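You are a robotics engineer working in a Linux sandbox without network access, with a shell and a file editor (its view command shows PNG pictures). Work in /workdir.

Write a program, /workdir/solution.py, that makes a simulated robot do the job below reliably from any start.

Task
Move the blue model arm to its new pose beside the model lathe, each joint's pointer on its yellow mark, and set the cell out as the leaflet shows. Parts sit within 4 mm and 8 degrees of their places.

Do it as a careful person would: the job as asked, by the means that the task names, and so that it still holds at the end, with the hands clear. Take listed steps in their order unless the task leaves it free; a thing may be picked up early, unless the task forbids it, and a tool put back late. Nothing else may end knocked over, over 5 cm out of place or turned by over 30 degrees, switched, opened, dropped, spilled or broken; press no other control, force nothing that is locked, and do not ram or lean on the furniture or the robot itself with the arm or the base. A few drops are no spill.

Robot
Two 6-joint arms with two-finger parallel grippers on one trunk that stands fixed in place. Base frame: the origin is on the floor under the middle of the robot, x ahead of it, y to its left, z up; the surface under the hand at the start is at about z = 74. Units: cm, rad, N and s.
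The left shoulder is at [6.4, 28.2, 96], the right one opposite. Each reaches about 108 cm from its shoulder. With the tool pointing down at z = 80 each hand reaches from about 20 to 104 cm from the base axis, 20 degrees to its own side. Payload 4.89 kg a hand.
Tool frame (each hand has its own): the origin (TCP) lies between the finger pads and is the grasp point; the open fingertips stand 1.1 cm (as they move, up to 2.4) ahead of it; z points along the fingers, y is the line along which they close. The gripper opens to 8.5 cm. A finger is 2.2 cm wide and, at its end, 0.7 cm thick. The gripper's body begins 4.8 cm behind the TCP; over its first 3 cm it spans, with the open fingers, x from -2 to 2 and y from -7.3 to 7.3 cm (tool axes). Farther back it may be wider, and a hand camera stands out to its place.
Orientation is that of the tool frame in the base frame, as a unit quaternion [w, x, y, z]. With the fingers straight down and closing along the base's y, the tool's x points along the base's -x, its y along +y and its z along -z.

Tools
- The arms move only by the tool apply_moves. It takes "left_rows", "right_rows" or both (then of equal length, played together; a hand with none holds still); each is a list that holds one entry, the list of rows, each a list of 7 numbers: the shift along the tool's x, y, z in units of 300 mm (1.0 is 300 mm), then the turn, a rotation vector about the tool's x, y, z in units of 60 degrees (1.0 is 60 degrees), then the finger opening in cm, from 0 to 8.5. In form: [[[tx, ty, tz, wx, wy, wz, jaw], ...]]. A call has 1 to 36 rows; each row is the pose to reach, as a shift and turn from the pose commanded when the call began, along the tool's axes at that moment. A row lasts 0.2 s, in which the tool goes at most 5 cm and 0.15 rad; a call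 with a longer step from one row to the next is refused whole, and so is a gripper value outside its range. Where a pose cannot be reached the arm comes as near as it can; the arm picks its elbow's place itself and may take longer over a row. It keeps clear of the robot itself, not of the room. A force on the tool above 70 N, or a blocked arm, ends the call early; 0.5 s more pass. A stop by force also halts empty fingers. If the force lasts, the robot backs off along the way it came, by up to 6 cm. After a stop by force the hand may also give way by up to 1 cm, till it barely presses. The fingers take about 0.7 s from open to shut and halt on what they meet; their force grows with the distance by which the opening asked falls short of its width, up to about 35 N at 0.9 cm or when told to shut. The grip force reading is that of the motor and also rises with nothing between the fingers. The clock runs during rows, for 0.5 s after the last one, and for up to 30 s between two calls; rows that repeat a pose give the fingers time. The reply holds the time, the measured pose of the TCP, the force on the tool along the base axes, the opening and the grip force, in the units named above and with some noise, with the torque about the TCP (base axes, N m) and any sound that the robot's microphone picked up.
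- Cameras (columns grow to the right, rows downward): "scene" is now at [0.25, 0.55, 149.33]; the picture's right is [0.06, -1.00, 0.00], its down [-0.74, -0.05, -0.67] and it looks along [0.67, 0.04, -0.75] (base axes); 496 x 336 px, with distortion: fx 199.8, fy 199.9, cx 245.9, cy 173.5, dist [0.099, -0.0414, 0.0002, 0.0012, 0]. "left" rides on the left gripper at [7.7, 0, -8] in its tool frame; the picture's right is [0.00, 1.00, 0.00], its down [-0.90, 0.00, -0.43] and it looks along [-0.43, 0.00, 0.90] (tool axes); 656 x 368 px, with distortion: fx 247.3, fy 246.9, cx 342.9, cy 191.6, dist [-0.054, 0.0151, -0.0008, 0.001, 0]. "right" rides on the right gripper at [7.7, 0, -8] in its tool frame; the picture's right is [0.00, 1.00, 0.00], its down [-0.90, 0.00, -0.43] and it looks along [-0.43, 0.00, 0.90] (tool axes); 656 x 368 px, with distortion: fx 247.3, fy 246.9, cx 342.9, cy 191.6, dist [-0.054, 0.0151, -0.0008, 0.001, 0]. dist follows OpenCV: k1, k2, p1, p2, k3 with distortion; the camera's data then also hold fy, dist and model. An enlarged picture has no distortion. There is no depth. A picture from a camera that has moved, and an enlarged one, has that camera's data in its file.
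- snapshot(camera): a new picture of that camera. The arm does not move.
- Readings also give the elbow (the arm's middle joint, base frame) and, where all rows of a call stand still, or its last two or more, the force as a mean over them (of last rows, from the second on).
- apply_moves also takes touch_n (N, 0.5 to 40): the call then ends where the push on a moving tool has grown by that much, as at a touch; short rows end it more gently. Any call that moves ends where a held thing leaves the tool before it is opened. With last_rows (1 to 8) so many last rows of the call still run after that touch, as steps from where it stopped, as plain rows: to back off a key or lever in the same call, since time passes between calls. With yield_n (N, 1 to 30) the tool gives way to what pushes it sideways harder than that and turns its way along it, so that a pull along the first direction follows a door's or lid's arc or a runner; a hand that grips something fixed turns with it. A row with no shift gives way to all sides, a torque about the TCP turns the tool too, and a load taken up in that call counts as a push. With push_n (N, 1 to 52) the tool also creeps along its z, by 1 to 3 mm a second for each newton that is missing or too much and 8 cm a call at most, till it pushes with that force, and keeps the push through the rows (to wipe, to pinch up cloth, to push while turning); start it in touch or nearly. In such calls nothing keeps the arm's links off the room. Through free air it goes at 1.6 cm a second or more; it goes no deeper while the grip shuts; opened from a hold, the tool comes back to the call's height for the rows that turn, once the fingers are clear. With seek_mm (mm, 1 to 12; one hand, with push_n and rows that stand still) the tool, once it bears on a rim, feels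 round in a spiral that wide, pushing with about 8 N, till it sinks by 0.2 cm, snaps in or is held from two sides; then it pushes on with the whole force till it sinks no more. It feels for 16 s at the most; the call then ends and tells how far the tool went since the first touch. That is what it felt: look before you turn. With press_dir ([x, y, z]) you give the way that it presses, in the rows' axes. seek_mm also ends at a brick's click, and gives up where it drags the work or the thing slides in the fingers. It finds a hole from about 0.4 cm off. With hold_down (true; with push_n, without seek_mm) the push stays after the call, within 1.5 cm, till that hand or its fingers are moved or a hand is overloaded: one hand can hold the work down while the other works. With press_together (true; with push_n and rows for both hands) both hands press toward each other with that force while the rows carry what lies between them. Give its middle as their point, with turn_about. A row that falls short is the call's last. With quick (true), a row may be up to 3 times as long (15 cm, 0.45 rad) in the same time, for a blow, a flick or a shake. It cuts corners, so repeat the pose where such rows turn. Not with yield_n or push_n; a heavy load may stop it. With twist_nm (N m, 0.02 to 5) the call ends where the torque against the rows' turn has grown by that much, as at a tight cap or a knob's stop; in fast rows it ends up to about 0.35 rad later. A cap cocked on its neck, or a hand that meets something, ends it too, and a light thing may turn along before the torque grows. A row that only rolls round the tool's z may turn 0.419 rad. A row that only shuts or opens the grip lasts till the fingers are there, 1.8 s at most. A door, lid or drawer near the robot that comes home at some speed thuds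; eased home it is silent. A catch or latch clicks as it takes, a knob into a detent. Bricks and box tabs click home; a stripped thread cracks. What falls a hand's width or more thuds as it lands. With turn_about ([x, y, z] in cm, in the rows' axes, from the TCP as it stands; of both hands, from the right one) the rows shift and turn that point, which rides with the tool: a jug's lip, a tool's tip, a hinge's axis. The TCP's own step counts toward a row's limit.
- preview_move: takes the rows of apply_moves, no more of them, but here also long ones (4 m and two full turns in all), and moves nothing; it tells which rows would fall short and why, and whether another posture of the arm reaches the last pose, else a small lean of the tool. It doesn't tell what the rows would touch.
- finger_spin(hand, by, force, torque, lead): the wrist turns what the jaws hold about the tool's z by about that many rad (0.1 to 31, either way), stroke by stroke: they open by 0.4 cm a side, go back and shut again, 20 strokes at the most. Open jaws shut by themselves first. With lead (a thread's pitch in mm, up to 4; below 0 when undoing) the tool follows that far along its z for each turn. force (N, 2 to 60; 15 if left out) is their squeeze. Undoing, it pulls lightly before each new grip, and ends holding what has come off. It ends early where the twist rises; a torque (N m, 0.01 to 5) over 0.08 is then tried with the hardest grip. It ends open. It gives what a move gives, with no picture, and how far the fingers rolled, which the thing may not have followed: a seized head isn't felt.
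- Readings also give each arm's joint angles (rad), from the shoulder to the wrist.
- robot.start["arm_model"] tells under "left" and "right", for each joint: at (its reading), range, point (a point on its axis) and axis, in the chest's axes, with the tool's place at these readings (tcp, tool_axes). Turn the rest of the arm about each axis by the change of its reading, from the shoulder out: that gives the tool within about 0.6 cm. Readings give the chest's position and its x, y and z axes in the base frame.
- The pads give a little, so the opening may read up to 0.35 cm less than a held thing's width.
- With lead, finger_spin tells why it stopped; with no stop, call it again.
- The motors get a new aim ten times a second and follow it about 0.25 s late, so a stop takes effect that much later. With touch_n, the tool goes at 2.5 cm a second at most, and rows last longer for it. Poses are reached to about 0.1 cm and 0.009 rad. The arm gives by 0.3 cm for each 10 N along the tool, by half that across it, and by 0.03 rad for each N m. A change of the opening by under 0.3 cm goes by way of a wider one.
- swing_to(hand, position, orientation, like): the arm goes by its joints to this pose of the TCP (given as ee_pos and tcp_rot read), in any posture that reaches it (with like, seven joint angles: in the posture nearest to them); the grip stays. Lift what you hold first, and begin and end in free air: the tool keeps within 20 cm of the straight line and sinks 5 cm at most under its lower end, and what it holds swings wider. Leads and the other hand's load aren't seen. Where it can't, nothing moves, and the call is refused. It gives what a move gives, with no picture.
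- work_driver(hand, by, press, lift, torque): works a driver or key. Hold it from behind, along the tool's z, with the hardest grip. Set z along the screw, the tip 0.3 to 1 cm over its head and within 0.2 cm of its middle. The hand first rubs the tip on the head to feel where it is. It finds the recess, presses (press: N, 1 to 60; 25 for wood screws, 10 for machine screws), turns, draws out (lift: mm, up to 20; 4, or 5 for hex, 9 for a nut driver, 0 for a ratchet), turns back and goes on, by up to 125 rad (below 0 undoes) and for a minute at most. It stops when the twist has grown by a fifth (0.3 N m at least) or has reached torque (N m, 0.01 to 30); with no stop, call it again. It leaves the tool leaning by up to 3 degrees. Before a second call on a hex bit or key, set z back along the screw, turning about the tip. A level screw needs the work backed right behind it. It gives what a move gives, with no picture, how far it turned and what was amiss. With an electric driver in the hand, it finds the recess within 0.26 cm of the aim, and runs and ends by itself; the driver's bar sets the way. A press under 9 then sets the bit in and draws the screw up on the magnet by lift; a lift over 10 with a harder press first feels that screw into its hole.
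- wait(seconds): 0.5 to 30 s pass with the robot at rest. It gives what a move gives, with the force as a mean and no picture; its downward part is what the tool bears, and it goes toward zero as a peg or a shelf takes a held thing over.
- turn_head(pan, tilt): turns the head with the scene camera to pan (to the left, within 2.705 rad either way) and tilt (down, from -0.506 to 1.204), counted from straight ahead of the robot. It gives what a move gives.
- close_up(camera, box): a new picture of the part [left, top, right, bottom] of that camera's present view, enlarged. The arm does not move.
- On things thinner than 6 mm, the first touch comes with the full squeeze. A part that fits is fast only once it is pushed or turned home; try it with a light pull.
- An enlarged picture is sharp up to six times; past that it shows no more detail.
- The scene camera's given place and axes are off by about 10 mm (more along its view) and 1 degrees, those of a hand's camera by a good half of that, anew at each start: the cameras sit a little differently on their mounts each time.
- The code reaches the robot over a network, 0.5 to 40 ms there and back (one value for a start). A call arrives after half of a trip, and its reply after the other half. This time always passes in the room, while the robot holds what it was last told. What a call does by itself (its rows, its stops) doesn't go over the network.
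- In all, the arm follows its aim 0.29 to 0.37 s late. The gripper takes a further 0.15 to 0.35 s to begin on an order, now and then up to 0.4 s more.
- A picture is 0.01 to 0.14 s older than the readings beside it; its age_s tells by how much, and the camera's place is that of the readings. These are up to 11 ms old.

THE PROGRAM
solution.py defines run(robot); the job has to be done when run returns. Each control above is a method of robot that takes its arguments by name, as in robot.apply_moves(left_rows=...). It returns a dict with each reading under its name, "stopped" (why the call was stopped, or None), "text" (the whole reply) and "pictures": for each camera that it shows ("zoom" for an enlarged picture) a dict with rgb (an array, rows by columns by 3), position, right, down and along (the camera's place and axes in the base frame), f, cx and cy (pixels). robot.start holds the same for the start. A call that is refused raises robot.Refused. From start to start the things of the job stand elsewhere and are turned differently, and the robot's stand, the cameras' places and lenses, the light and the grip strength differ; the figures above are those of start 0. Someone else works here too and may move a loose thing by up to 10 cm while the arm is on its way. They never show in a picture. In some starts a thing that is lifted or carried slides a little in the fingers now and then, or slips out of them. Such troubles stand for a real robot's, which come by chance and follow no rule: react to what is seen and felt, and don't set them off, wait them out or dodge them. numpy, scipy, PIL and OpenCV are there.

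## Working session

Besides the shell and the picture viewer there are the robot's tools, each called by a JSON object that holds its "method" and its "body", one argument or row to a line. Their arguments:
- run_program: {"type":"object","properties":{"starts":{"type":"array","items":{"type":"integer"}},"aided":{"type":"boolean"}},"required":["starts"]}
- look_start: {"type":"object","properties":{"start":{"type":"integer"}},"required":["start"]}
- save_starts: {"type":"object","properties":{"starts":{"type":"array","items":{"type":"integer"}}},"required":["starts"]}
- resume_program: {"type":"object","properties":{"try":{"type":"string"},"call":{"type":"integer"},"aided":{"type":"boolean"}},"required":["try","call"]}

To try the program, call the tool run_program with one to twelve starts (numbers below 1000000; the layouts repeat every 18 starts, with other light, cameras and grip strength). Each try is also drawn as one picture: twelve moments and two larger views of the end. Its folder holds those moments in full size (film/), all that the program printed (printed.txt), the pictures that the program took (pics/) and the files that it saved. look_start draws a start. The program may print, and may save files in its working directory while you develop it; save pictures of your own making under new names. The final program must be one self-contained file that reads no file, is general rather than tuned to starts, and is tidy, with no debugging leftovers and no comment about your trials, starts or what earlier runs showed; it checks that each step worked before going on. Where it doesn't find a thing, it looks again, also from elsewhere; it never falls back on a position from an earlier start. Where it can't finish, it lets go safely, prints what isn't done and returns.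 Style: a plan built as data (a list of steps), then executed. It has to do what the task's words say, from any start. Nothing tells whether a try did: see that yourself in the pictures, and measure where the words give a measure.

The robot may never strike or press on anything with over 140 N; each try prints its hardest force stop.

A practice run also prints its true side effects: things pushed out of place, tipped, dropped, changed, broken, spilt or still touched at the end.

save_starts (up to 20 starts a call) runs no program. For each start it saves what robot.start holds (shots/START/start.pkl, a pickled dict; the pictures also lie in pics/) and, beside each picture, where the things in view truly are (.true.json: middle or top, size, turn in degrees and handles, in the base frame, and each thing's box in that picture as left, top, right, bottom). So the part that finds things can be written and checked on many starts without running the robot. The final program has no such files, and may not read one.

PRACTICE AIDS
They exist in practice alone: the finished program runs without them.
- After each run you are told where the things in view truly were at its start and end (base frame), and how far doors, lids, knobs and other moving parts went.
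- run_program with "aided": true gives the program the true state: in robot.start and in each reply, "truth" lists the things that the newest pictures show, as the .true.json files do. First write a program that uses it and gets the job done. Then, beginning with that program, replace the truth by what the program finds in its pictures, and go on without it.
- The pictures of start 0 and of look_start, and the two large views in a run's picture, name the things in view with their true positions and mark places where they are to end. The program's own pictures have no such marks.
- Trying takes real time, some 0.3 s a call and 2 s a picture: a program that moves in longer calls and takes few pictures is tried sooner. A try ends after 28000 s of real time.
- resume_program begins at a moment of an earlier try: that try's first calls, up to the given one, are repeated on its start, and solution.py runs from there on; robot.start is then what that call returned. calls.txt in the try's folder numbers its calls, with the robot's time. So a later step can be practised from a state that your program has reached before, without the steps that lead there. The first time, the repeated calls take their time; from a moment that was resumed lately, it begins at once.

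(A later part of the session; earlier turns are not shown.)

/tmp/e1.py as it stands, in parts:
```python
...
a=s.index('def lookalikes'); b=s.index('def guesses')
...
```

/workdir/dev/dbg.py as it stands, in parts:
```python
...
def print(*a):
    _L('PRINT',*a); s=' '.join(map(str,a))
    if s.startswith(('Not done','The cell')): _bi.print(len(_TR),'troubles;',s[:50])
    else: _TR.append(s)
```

{"method": "run_program", "body": {
  "starts": [234,235,236,237,238,239,240,241,242,243,244,245]
}}

```text
start 234: the program ran to its end; ended at 1057 s after 502 calls; force stops 0; side effects: none; picture: runs/036_start234/film.png
truly, at the start (base frame, cm): model plinth middle [51.5, -25.1, 75.6], turned 116.0 degrees; model station middle [55.7, -38.9, 77.9], turned -74.0 degrees; model drilling machine middle [65.9, -25.5, 82.2], turned 112.0 degrees; model magazine middle [81.8, 33.2, 77.5], turned 146.0 degrees; model fence middle [59.6, 35.9, 79.0], turned -88.0 degrees; model fence middle [66.1, 45.2, 79.0], turned -111.0 degrees; blue model arm middle [58.7, 17.3, 76.3], turned -83.0 degrees; model upper arm middle [58.3, 20.6, 86.9], turned to -30.0 degrees (shut -60.0, open 75.0); model forearm middle [58.6, 18.5, 87.9], turned to 60.0 degrees (shut -75.0, open 60.0); model wrist middle [59.3, 12.8, 84.0], turned to 15.0 degrees (shut -90.0, open 90.0); model turret middle [58.7, 17.3, 80.3], turned to 0.0 degrees (shut -165.0, open 165.0)
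truly, at the end (base frame, cm): model plinth middle [55.5, -2.5, 76.8], turned -90.0 degrees; model station middle [61.5, -10.0, 79.1], turned -90.0 degrees; model drilling machine middle [72.8, -11.5, 83.4], turned -90.0 degrees; model magazine middle [53.5, 7.0, 78.7], turned 90.0 degrees; model fence middle [56.0, -15.5, 80.2], turned -90.0 degrees; model fence middle [56.0, 24.3, 80.2], turned -90.0 degrees; blue model arm middle [55.5, -2.4, 78.5], turned -90.0 degrees
truly, parts that move: model upper arm turns from -60 (shut) to 75 (open) degrees: -30 at the start, -30.2 to 31.7 on the way, 30.4 at the end; model forearm turns from -75 (shut) to 60 (open) degrees: 60 at the start, 14.4 to 60 on the way, 15.4 at the end; model wrist turns from -90 (shut) to 90 (open) degrees: 15 at the start, -45.4 to 15.1 on the way, -44.8 at the end; model turret turns from -165 (shut) to 165 (open) degrees: 0 at the start, -0.2 to 134.6 on the way, 134.6 at the end
The cell is set out.

start 235: the program ran to its end; ended at 1048 s after 512 calls; force stops 0; side effects: none; picture: runs/036_start235/film.png
truly, at the start (base frame, cm): model plinth middle [70.6, -31.9, 75.6], turned 64.0 degrees; model station middle [66.0, -41.1, 77.9], turned 14.0 degrees; model drilling machine middle [76.9, -43.0, 82.2], turned 65.0 degrees; model magazine middle [52.0, 26.8, 77.5], turned -142.0 degrees; model fence middle [75.0, 24.8, 79.0], turned -119.0 degrees; model fence middle [62.8, 28.9, 79.0], turned -117.0 degrees; blue model arm middle [58.5, 6.0, 76.3], turned -49.0 degrees; model forearm middle [57.7, 6.9, 87.9], turned to 60.0 degrees (shut -75.0, open 60.0); model upper arm middle [56.3, 8.5, 86.9], turned to -30.0 degrees (shut -60.0, open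 75.0); model wrist middle [61.5, 2.6, 84.0], turned to 15.0 degrees (shut -90.0, open 90.0); model turret middle [58.5, 6.0, 80.3], turned to 0.0 degrees (shut -165.0, open 165.0); model leaflet middle [95.9, -5.0, 98.3], turned -90.0 degrees
truly, at the end (base frame, cm): model plinth middle [55.5, -12.5, 76.8], turned -90.0 degrees; model station middle [61.5, -20.0, 79.1], turned -90.0 degrees; model drilling machine middle [72.8, -21.5, 83.4], turned -90.0 degrees; model magazine middle [53.5, -3.0, 78.7], turned -90.0 degrees; model fence middle [56.0, -25.5, 80.2], turned -90.0 degrees; model fence middle [56.0, 14.4, 80.2], turned -90.0 degrees; blue model arm middle [55.5, -12.5, 78.5], turned -90.0 degrees
truly, parts that move: model forearm turns from -75 (shut) to 60 (open) degrees: 60 at the start, 14.9 to 60 on the way, 15.4 at the end; model upper arm turns from -60 (shut) to 75 (open) degrees: -30 at the start, -30.2 to 31.5 on the way, 30.6 at the end; model wrist turns from -90 (shut) to 90 (open) degrees: 15 at the start, -48 to 15.1 on the way, -44.8 at the end; model turret turns from -165 (shut) to 165 (open) degrees: 0 at the start, -0.3 to 135.2 on the way, 135.1 at the end
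set the arm on the plinth: the scene camera does not show the station where it stood
The cell is set out.

start 236: the program ran to its end; ended at 1074 s after 526 calls; force stops 0; side effects: none; picture: runs/036_start236/film.png
truly, at the start (base frame, cm): model plinth middle [73.5, -37.5, 75.6], turned 132.0 degrees; model station middle [61.2, -47.4, 77.9], turned 22.0 degrees; model drilling machine middle [89.0, -46.3, 82.2], turned 41.0 degrees; model magazine middle [90.1, 21.2, 77.5], turned -66.0 degrees; model fence middle [80.7, 17.5, 79.0], turned -109.0 degrees; model fence middle [70.4, 30.9, 79.0], turned -106.0 degrees; blue model arm middle [71.0, -5.8, 76.3], turned 117.0 degrees; model wrist middle [68.9, -1.7, 84.0], turned to 15.0 degrees (shut -90.0, open 90.0); model forearm middle [71.5, -6.8, 87.9], turned to 60.0 degrees (shut -75.0, open 60.0); model upper arm middle [72.5, -8.7, 86.9], turned to -30.0 degrees (shut -60.0, open 75.0); model turret middle [71.0, -5.8, 80.3], turned to 0.0 degrees (shut -165.0, open 165.0)
truly, at the end (base frame, cm): model plinth middle [65.5, -17.5, 76.8], turned -90.0 degrees; model station middle [71.5, -25.0, 79.1], turned -90.0 degrees; model drilling machine middle [82.8, -26.5, 83.4], turned -90.0 degrees; model magazine middle [63.5, -8.0, 78.7], turned -90.0 degrees; model fence middle [66.0, -30.5, 80.2], turned -90.0 degrees; model fence middle [66.0, 9.3, 80.2], turned -90.0 degrees; blue model arm middle [65.5, -17.5, 78.5], turned -91.0 degrees
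truly, parts that move: model wrist turns from -90 (shut) to 90 (open) degrees: 15 at the start, -48 to 15.1 on the way, -44.8 at the end; model forearm turns from -75 (shut) to 60 (open) degrees: 60 at the start, 14.4 to 60 on the way, 15.3 at the end; model upper arm turns from -60 (shut) to 75 (open) degrees: -30 at the start, -30.1 to 30.6 on the way, 30.4 at the end; model turret turns from -165 (shut) to 165 (open) degrees: 0 at the start, -0.1 to 136.1 on the way, 135.5 at the end
set the magazine on its pegs: stopped in row 7 (left hand): the held thing left the tool; the commanded pose is now the measured one
The cell is set out.

start 237: the program ran to its end; ended at 962 s after 483 calls; force stops 0; side effects: none; picture: runs/036_start237/film.png
truly, at the start (base frame, cm): model plinth middle [56.3, -18.6, 75.6], turned -24.0 degrees; model station middle [62.0, -29.7, 77.9], turned -102.0 degrees; model drilling machine middle [73.0, -24.2, 82.2], turned 16.0 degrees; model magazine middle [50.9, 44.2, 77.5], turned 36.0 degrees; model fence middle [55.4, 37.5, 79.0], turned -95.0 degrees; model fence middle [73.4, 48.7, 79.0], turned -58.0 degrees; blue model arm middle [78.1, 37.7, 75.1], turned -146.0 degrees; model wrist middle [74.4, 35.2, 82.9], turned to 15.3 degrees (shut -90.0, open 90.0); model forearm middle [79.3, 38.5, 86.7], turned to 60.0 degrees (shut -75.0, open 60.0); model upper arm middle [81.0, 39.6, 85.6], turned to -32.0 degrees (shut -60.0, open 75.0); model turret middle [78.1, 37.7, 79.1], turned to -0.0 degrees (shut -165.0, open 165.0)
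truly, at the end (base frame, cm): model plinth middle [55.5, 2.5, 76.8], turned -90.0 degrees; model station middle [61.5, -5.0, 79.1], turned -90.0 degrees; model drilling machine middle [72.8, -6.5, 83.4], turned -90.0 degrees; model magazine middle [53.5, 12.0, 78.7], turned 90.0 degrees; model fence middle [56.0, -10.5, 80.2], turned -90.0 degrees; model fence middle [56.0, 29.4, 80.2], turned -90.0 degrees; blue model arm middle [55.4, 2.5, 78.5], turned -90.0 degrees
truly, parts that move: model wrist turns from -90 (shut) to 90 (open) degrees: 15.3 at the start, -45.8 to 15.3 on the way, -44.8 at the end; model forearm turns from -75 (shut) to 60 (open) degrees: 60 at the start, 15 to 60 on the way, 15.5 at the end; model upper arm turns from -60 (shut) to 75 (open) degrees: -32 at the start, -32 to 30.7 on the way, 30.4 at the end; model turret turns from -165 (shut) to 165 (open) degrees: -0 at the start, -0.3 to 135.1 on the way, 135 at the end
The cell is set out.

start 238: the program ran to its end; ended at 1038 s after 505 calls; force stops 0; side effects: none; picture: runs/036_start238/film.png
truly, at the start (base frame, cm): model plinth middle [53.0, -28.0, 75.6], turned 136.0 degrees; model station middle [50.2, -40.7, 77.9], turned -1.0 degrees; model drilling machine middle [73.7, -33.0, 82.2], turned -156.0 degrees; model magazine middle [56.5, 41.6, 77.5], turned -6.0 degrees; model fence middle [76.2, 28.9, 79.0], turned -103.0 degrees; model fence middle [57.6, 29.3, 79.0], turned -96.0 degrees; blue model arm middle [55.8, 9.5, 76.3], turned 157.0 degrees; model forearm middle [56.9, 9.1, 87.9], turned to 60.0 degrees (shut -75.0, open 60.0); model upper arm middle [58.9, 8.2, 86.9], turned to -30.0 degrees (shut -60.0, open 75.0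); model wrist middle [51.6, 11.3, 84.0], turned to 15.0 degrees (shut -90.0, open 90.0); model turret middle [55.8, 9.5, 80.3], turned to 0.0 degrees (shut -165.0, open 165.0)
truly, at the end (base frame, cm): model plinth middle [55.5, -7.5, 76.8], turned -90.0 degrees; model station middle [61.5, -15.0, 79.1], turned -90.0 degrees; model drilling machine middle [72.8, -16.5, 83.4], turned -91.0 degrees; model magazine middle [53.5, 2.0, 78.7], turned -90.0 degrees; model fence middle [56.0, 19.3, 80.2], turned -90.0 degrees; model fence middle [56.0, -20.5, 80.2], turned -90.0 degrees; blue model arm middle [55.5, -7.4, 78.5], turned -90.0 degrees
truly, parts that move: model forearm turns from -75 (shut) to 60 (open) degrees: 60 at the start, 14.5 to 60 on the way, 15.4 at the end; model upper arm turns from -60 (shut) to 75 (open) degrees: -30 at the start, -30.4 to 30.6 on the way, 30.6 at the end; model wrist turns from -90 (shut) to 90 (open) degrees: 15 at the start, -47 to 15.1 on the way, -44.8 at the end; model turret turns from -165 (shut) to 165 (open) degrees: 0 at the start, -0.3 to 134.8 on the way, 134.8 at the end
set the plinth on its pegs: the pictures do not show the plinth where it was
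The cell is set out.

start 239: the program ran to its end; ended at 1234 s after 569 calls; force stops 0; side effects: none; picture: runs/036_start239/film.png
truly, at the start (base frame, cm): model plinth middle [67.7, -41.0, 75.6], turned -41.0 degrees; model station middle [79.1, -53.2, 77.9], turned 4.0 degrees; model drilling machine middle [80.4, -42.5, 82.2], turned 25.0 degrees; model magazine middle [66.6, 23.5, 77.5], turned 168.0 degrees; model fence middle [80.0, 19.5, 79.0], turned -87.0 degrees; model fence middle [83.1, 26.5, 79.0], turned -78.0 degrees; blue model arm middle [74.4, 5.5, 76.3], turned 52.0 degrees; model forearm middle [73.7, 4.6, 87.9], turned to 60.0 degrees (shut -75.0, open 60.0); model upper arm middle [72.4, 2.9, 86.9], turned to -30.0 degrees (shut -60.0, open 75.0); model wrist middle [77.2, 9.1, 84.0], turned to 15.0 degrees (shut -90.0, open 90.0); model turret middle [74.4, 5.5, 80.3], turned to 0.0 degrees (shut -165.0, open 165.0)
truly, at the end (base frame, cm): model plinth middle [65.5, -17.5, 76.8], turned -90.0 degrees; model station middle [71.5, -25.0, 79.1], turned -90.0 degrees; model drilling machine middle [82.8, -26.5, 83.4], turned -90.0 degrees; model magazine middle [63.5, -8.0, 78.7], turned 90.0 degrees; model fence middle [66.0, -30.5, 80.2], turned -90.0 degrees; model fence middle [66.0, 9.3, 80.2], turned -90.0 degrees; blue model arm middle [65.5, -17.4, 78.5], turned -90.0 degrees
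truly, parts that move: model forearm turns from -75 (shut) to 60 (open) degrees: 60 at the start, 14.9 to 60 on the way, 15.5 at the end; model upper arm turns from -60 (shut) to 75 (open) degrees: -30 at the start, -30.3 to 30.7 on the way, 30.5 at the end; model wrist turns from -90 (shut) to 90 (open) degrees: 15 at the start, -46.2 to 15.3 on the way, -44.8 at the end; model turret turns from -165 (shut) to 165 (open) degrees: 0 at the start, -1 to 135 on the way, 135 at the end
set the plinth on its pegs: the plinth stands 6.5 cm and 1 degrees from where it was seen
set the arm on the plinth: the scene camera does not show the drill where it stood
The cell is set out.

start 240: the program ran to its end; ended at 1101 s after 547 calls; force stops 0; side effects: none; picture: runs/036_start240/film.png
truly, at the start (base frame, cm): model plinth middle [45.5, -46.1, 75.6], turned -91.0 degrees; model station middle [75.5, -41.8, 77.9], turned 66.0 degrees; model drilling machine middle [72.0, -33.0, 82.2], turned 91.0 degrees; model magazine middle [50.0, 30.3, 77.5], turned -140.0 degrees; model fence middle [57.2, 24.0, 79.0], turned -87.0 degrees; model fence middle [67.2, 32.5, 79.0], turned -94.0 degrees; blue model arm middle [41.5, 5.5, 75.7], turned 80.0 degrees; model forearm middle [38.6, 4.2, 86.9], turned to 60.0 degrees (shut -75.0, open 60.0); model upper arm middle [38.4, 2.1, 85.8], turned to -31.3 degrees (shut -60.0, open 75.0); model wrist middle [40.5, 9.9, 83.5], turned to 15.0 degrees (shut -90.0, open 90.0); model turret middle [40.6, 5.5, 79.6], turned to -0.2 degrees (shut -165.0, open 165.0); model leaflet middle [90.8, -3.9, 98.3], turned -89.0 degrees
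truly, at the end (base frame, cm): model plinth middle [50.5, -12.5, 76.8], turned -90.0 degrees; model station middle [56.5, -20.0, 79.1], turned -90.0 degrees; model drilling machine middle [67.8, -21.5, 83.4], turned -90.0 degrees; model magazine middle [48.5, -3.0, 78.7], turned -90.0 degrees; model fence middle [51.0, -25.5, 80.2], turned -90.0 degrees; model fence middle [51.0, 14.3, 80.2], turned -90.0 degrees; blue model arm middle [50.6, -12.5, 78.5], turned -90.0 degrees
truly, parts that move: model forearm turns from -75 (shut) to 60 (open) degrees: 60 at the start, 13.8 to 60 on the way, 15.2 at the end; model upper arm turns from -60 (shut) to 75 (open) degrees: -31.3 at the start, -31.3 to 31.1 on the way, 31.1 at the end; model wrist turns from -90 (shut) to 90 (open) degrees: 15 at the start, -46.8 to 15.2 on the way, -44.8 at the end; model turret turns from -165 (shut) to 165 (open) degrees: -0.2 at the start, -0.7 to 135 on the way, 135 at the end
set the plinth on its pegs: the pictures do not show the plinth where it was
The cell is set out.

start 241: the program ran to its end; ended at 1091 s after 541 calls; force stops 0; side effects: none; picture: runs/036_start241/film.png
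truly, at the start (base frame, cm): model plinth middle [74.6, -37.1, 75.6], turned 171.0 degrees; model station middle [66.7, -49.0, 77.9], turned -123.0 degrees; model drilling machine middle [88.0, -39.2, 82.2], turned 91.0 degrees; model magazine middle [84.1, 24.9, 77.5], turned -29.0 degrees; model fence middle [66.6, 20.8, 79.0], turned -97.0 degrees; model fence middle [83.0, 33.6, 79.0], turned -63.0 degrees; blue model arm middle [61.5, 30.5, 75.1], turned 89.0 degrees; model forearm middle [61.5, 29.1, 86.7], turned to 60.0 degrees (shut -75.0, open 60.0); model upper arm middle [61.4, 27.0, 85.6], turned to -32.0 degrees (shut -60.0, open 75.0); model wrist middle [61.5, 35.0, 82.9], turned to 15.3 degrees (shut -90.0, open 90.0); model turret middle [61.5, 30.5, 79.1], turned to -0.0 degrees (shut -165.0, open 165.0)
truly, at the end (base frame, cm): model plinth middle [60.5, -12.5, 76.8], turned -90.0 degrees; model station middle [66.5, -20.0, 79.1], turned -90.0 degrees; model drilling machine middle [77.8, -21.5, 83.4], turned -90.0 degrees; model magazine middle [58.5, -3.0, 78.7], turned -90.0 degrees; model fence middle [61.0, -25.5, 80.2], turned -90.0 degrees; model fence middle [61.0, 14.4, 80.2], turned -90.0 degrees; blue model arm middle [60.5, -12.5, 78.5], turned -91.0 degrees
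truly, parts that move: model forearm turns from -75 (shut) to 60 (open) degrees: 60 at the start, 14.9 to 60 on the way, 15.5 at the end; model upper arm turns from -60 (shut) to 75 (open) degrees: -32 at the start, -32 to 30.8 on the way, 30.5 at the end; model wrist turns from -90 (shut) to 90 (open) degrees: 15.3 at the start, -47.5 to 15.3 on the way, -44.8 at the end; model turret turns from -165 (shut) to 165 (open) degrees: -0 at the start, -0 to 135.5 on the way, 135.2 at the end
The cell is set out.

start 242: the program ran to its end; ended at 1246 s after 567 calls; force stops 0; side effects: none; picture: runs/036_start242/film.png
truly, at the start (base frame, cm): model plinth middle [52.5, -31.2, 75.6], turned -178.0 degrees; model station middle [61.6, -24.8, 77.9], turned -49.0 degrees; model drilling machine middle [73.3, -25.2, 82.2], turned 8.0 degrees; model magazine middle [81.7, 31.5, 77.5], turned 150.0 degrees; model fence middle [57.6, 32.1, 79.0], turned -112.0 degrees; model fence middle [68.0, 45.6, 79.0], turned -96.0 degrees; blue model arm middle [65.9, 5.0, 76.3], turned -165.0 degrees; model forearm middle [67.0, 5.3, 87.9], turned to 60.0 degrees (shut -75.0, open 60.0); model upper arm middle [69.0, 5.9, 86.9], turned to -30.0 degrees (shut -60.0, open 75.0); model wrist middle [61.4, 3.8, 84.0], turned to 15.0 degrees (shut -90.0, open 90.0); model turret middle [65.9, 5.0, 80.3], turned to 0.0 degrees (shut -165.0, open 165.0); model leaflet middle [95.9, 5.0, 98.3], turned -90.0 degrees
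truly, at the end (base frame, cm): model plinth middle [55.5, -2.5, 76.8], turned -90.0 degrees; model station middle [61.5, -10.0, 79.1], turned -90.0 degrees; model drilling machine middle [72.8, -11.5, 83.4], turned -90.0 degrees; model magazine middle [53.5, 7.0, 78.7], turned 90.0 degrees; model fence middle [56.0, -15.5, 80.2], turned -90.0 degrees; model fence middle [56.0, 24.3, 80.2], turned -90.0 degrees; blue model arm middle [55.4, -2.5, 78.5], turned -90.0 degrees
truly, parts that move: model forearm turns from -75 (shut) to 60 (open) degrees: 60 at the start, 15.2 to 60 on the way, 15.5 at the end; model upper arm turns from -60 (shut) to 75 (open) degrees: -30 at the start, -30.1 to 31 on the way, 30.4 at the end; model wrist turns from -90 (shut) to 90 (open) degrees: 15 at the start, -47.1 to 15.1 on the way, -44.8 at the end; model turret turns from -165 (shut) to 165 (open) degrees: 0 at the start, -0.1 to 134.8 on the way, 134.8 at the end
set the plinth on its pegs: stopped in row 11 (left hand): the held thing left the tool; the commanded pose is now the measured one
set the arm on the plinth: the scene camera does not show the magazine where it stood
The cell is set out.

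start 243: the program ran to its end; ended at 1121 s after 536 calls; force stops 0; side effects: none; picture: runs/036_start243/film.png
truly, at the start (base frame, cm): model plinth middle [63.3, -40.2, 75.6], turned 147.0 degrees; model station middle [64.3, -24.3, 77.9], turned -148.0 degrees; model drilling machine middle [78.2, -25.5, 82.2], turned 101.0 degrees; model magazine middle [53.8, 32.9, 77.5], turned -97.0 degrees; model fence middle [64.5, 35.4, 79.0], turned -77.0 degrees; model fence middle [64.7, 46.0, 79.0], turned -119.0 degrees; blue model arm middle [60.2, -2.1, 76.3], turned -129.0 degrees; model upper arm middle [62.2, 0.4, 86.9], turned to -30.0 degrees (shut -60.0, open 75.0); model forearm middle [60.9, -1.2, 87.9], turned to 60.0 degrees (shut -75.0, open 60.0); model wrist middle [57.3, -5.7, 84.0], turned to 15.0 degrees (shut -90.0, open 90.0); model turret middle [60.2, -2.1, 80.3], turned to 0.0 degrees (shut -165.0, open 165.0); model leaflet middle [95.9, 5.0, 98.3], turned -90.0 degrees
truly, at the end (base frame, cm): model plinth middle [55.5, -2.5, 76.8], turned -90.0 degrees; model station middle [61.5, -10.0, 79.1], turned -90.0 degrees; model drilling machine middle [72.8, -11.5, 83.4], turned -90.0 degrees; model magazine middle [53.5, 7.0, 78.7], turned -90.0 degrees; model fence middle [56.0, -15.5, 80.2], turned -90.0 degrees; model fence middle [56.0, 24.3, 80.2], turned -90.0 degrees; blue model arm middle [55.4, -2.5, 78.5], turned -90.0 degrees
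truly, parts that move: model upper arm turns from -60 (shut) to 75 (open) degrees: -30 at the start, -30.5 to 30.7 on the way, 30.5 at the end; model forearm turns from -75 (shut) to 60 (open) degrees: 60 at the start, 15 to 60 on the way, 15.4 at the end; model wrist turns from -90 (shut) to 90 (open) degrees: 15 at the start, -45.8 to 15.2 on the way, -44.8 at the end; model turret turns from -165 (shut) to 165 (open) degrees: 0 at the start, -0.2 to 134.9 on the way, 134.9 at the end
set the plinth on its pegs: the scene camera does not show the magazine where it stood
set the plinth on its pegs: the pictures do not show the plinth where it was
The cell is set out.

start 244: the program ran to its end; ended at 1007 s after 479 calls; force stops 0; side effects: none; picture: runs/036_start244/film.png
truly, at the start (base frame, cm): model plinth middle [64.5, -28.8, 75.6], turned -29.0 degrees; model station middle [70.6, -18.6, 77.9], turned 104.0 degrees; model drilling machine middle [86.9, -27.8, 82.2], turned -69.0 degrees; model magazine middle [52.1, 43.9, 77.5], turned -156.0 degrees; model fence middle [77.9, 40.9, 79.0], turned -102.0 degrees; model fence middle [66.0, 39.5, 79.0], turned -117.0 degrees; blue model arm middle [66.4, 18.1, 76.3], turned 87.0 degrees; model forearm middle [66.3, 16.9, 87.9], turned to 60.0 degrees (shut -75.0, open 60.0); model upper arm middle [66.2, 14.8, 86.9], turned to -30.0 degrees (shut -60.0, open 75.0); model wrist middle [66.6, 22.6, 84.0], turned to 15.0 degrees (shut -90.0, open 90.0); model turret middle [66.4, 18.1, 80.3], turned to 0.0 degrees (shut -165.0, open 165.0)
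truly, at the end (base frame, cm): model plinth middle [60.5, 2.5, 76.8], turned -91.0 degrees; model station middle [66.5, -5.0, 79.1], turned -90.0 degrees; model drilling machine middle [77.8, -6.5, 83.4], turned -90.0 degrees; model magazine middle [58.5, 12.0, 78.7], turned -90.0 degrees; model fence middle [61.0, 29.3, 80.2], turned -90.0 degrees; model fence middle [61.0, -10.5, 80.2], turned -90.0 degrees; blue model arm middle [60.5, 2.5, 78.5], turned -91.0 degrees
truly, parts that move: model forearm turns from -75 (shut) to 60 (open) degrees: 60 at the start, 14.8 to 60 on the way, 16.1 at the end; model upper arm turns from -60 (shut) to 75 (open) degrees: -30 at the start, -30.1 to 30.6 on the way, 30.3 at the end; model wrist turns from -90 (shut) to 90 (open) degrees: 15 at the start, -46.1 to 15.1 on the way, -44.8 at the end; model turret turns from -165 (shut) to 165 (open) degrees: 0 at the start, 0 to 136.6 on the way, 136.3 at the end
The cell is set out.

start 245: the program ran to its end; ended at 1016 s after 488 calls; force stops 0; side effects: none; picture: runs/036_start245/film.png
truly, at the start (base frame, cm): model plinth middle [53.6, -32.1, 75.6], turned 73.0 degrees; model station middle [56.4, -22.1, 77.9], turned -84.0 degrees; model drilling machine middle [81.5, -22.5, 82.2], turned -116.0 degrees; model magazine middle [69.5, 52.0, 77.5], turned 43.0 degrees; model fence middle [61.8, 38.3, 79.0], turned -86.0 degrees; model fence middle [56.2, 47.6, 79.0], turned -97.0 degrees; blue model arm middle [61.0, 5.9, 76.3], turned -88.0 degrees; model forearm middle [61.0, 7.1, 87.9], turned to 60.0 degrees (shut -75.0, open 60.0); model upper arm middle [60.9, 9.2, 86.9], turned to -30.0 degrees (shut -60.0, open 75.0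); model wrist middle [61.2, 1.4, 84.0], turned to 15.0 degrees (shut -90.0, open 90.0); model turret middle [61.0, 5.9, 80.3], turned to 0.0 degrees (shut -165.0, open 165.0); model leaflet middle [90.7, 10.2, 98.3], turned -90.0 degrees
truly, at the end (base frame, cm): model plinth middle [50.5, 2.5, 76.8], turned -90.0 degrees; model station middle [56.5, -5.0, 79.1], turned -90.0 degrees; model drilling machine middle [67.8, -6.5, 83.4], turned -90.0 degrees; model magazine middle [48.5, 12.0, 78.7], turned 90.0 degrees; model fence middle [51.0, -10.5, 80.2], turned -90.0 degrees; model fence middle [51.0, 29.3, 80.2], turned -90.0 degrees; blue model arm middle [50.5, 2.6, 78.5], turned -90.0 degrees
truly, parts that move: model forearm turns from -75 (shut) to 60 (open) degrees: 60 at the start, 14.6 to 60 on the way, 15.4 at the end; model upper arm turns from -60 (shut) to 75 (open) degrees: -30 at the start, -30.1 to 30.9 on the way, 30.6 at the end; model wrist turns from -90 (shut) to 90 (open) degrees: 15 at the start, -46.5 to 15.2 on the way, -44.8 at the end; model turret turns from -165 (shut) to 165 (open) degrees: 0 at the start, -0.6 to 134.9 on the way, 134.9 at the end
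The cell is set out.
```

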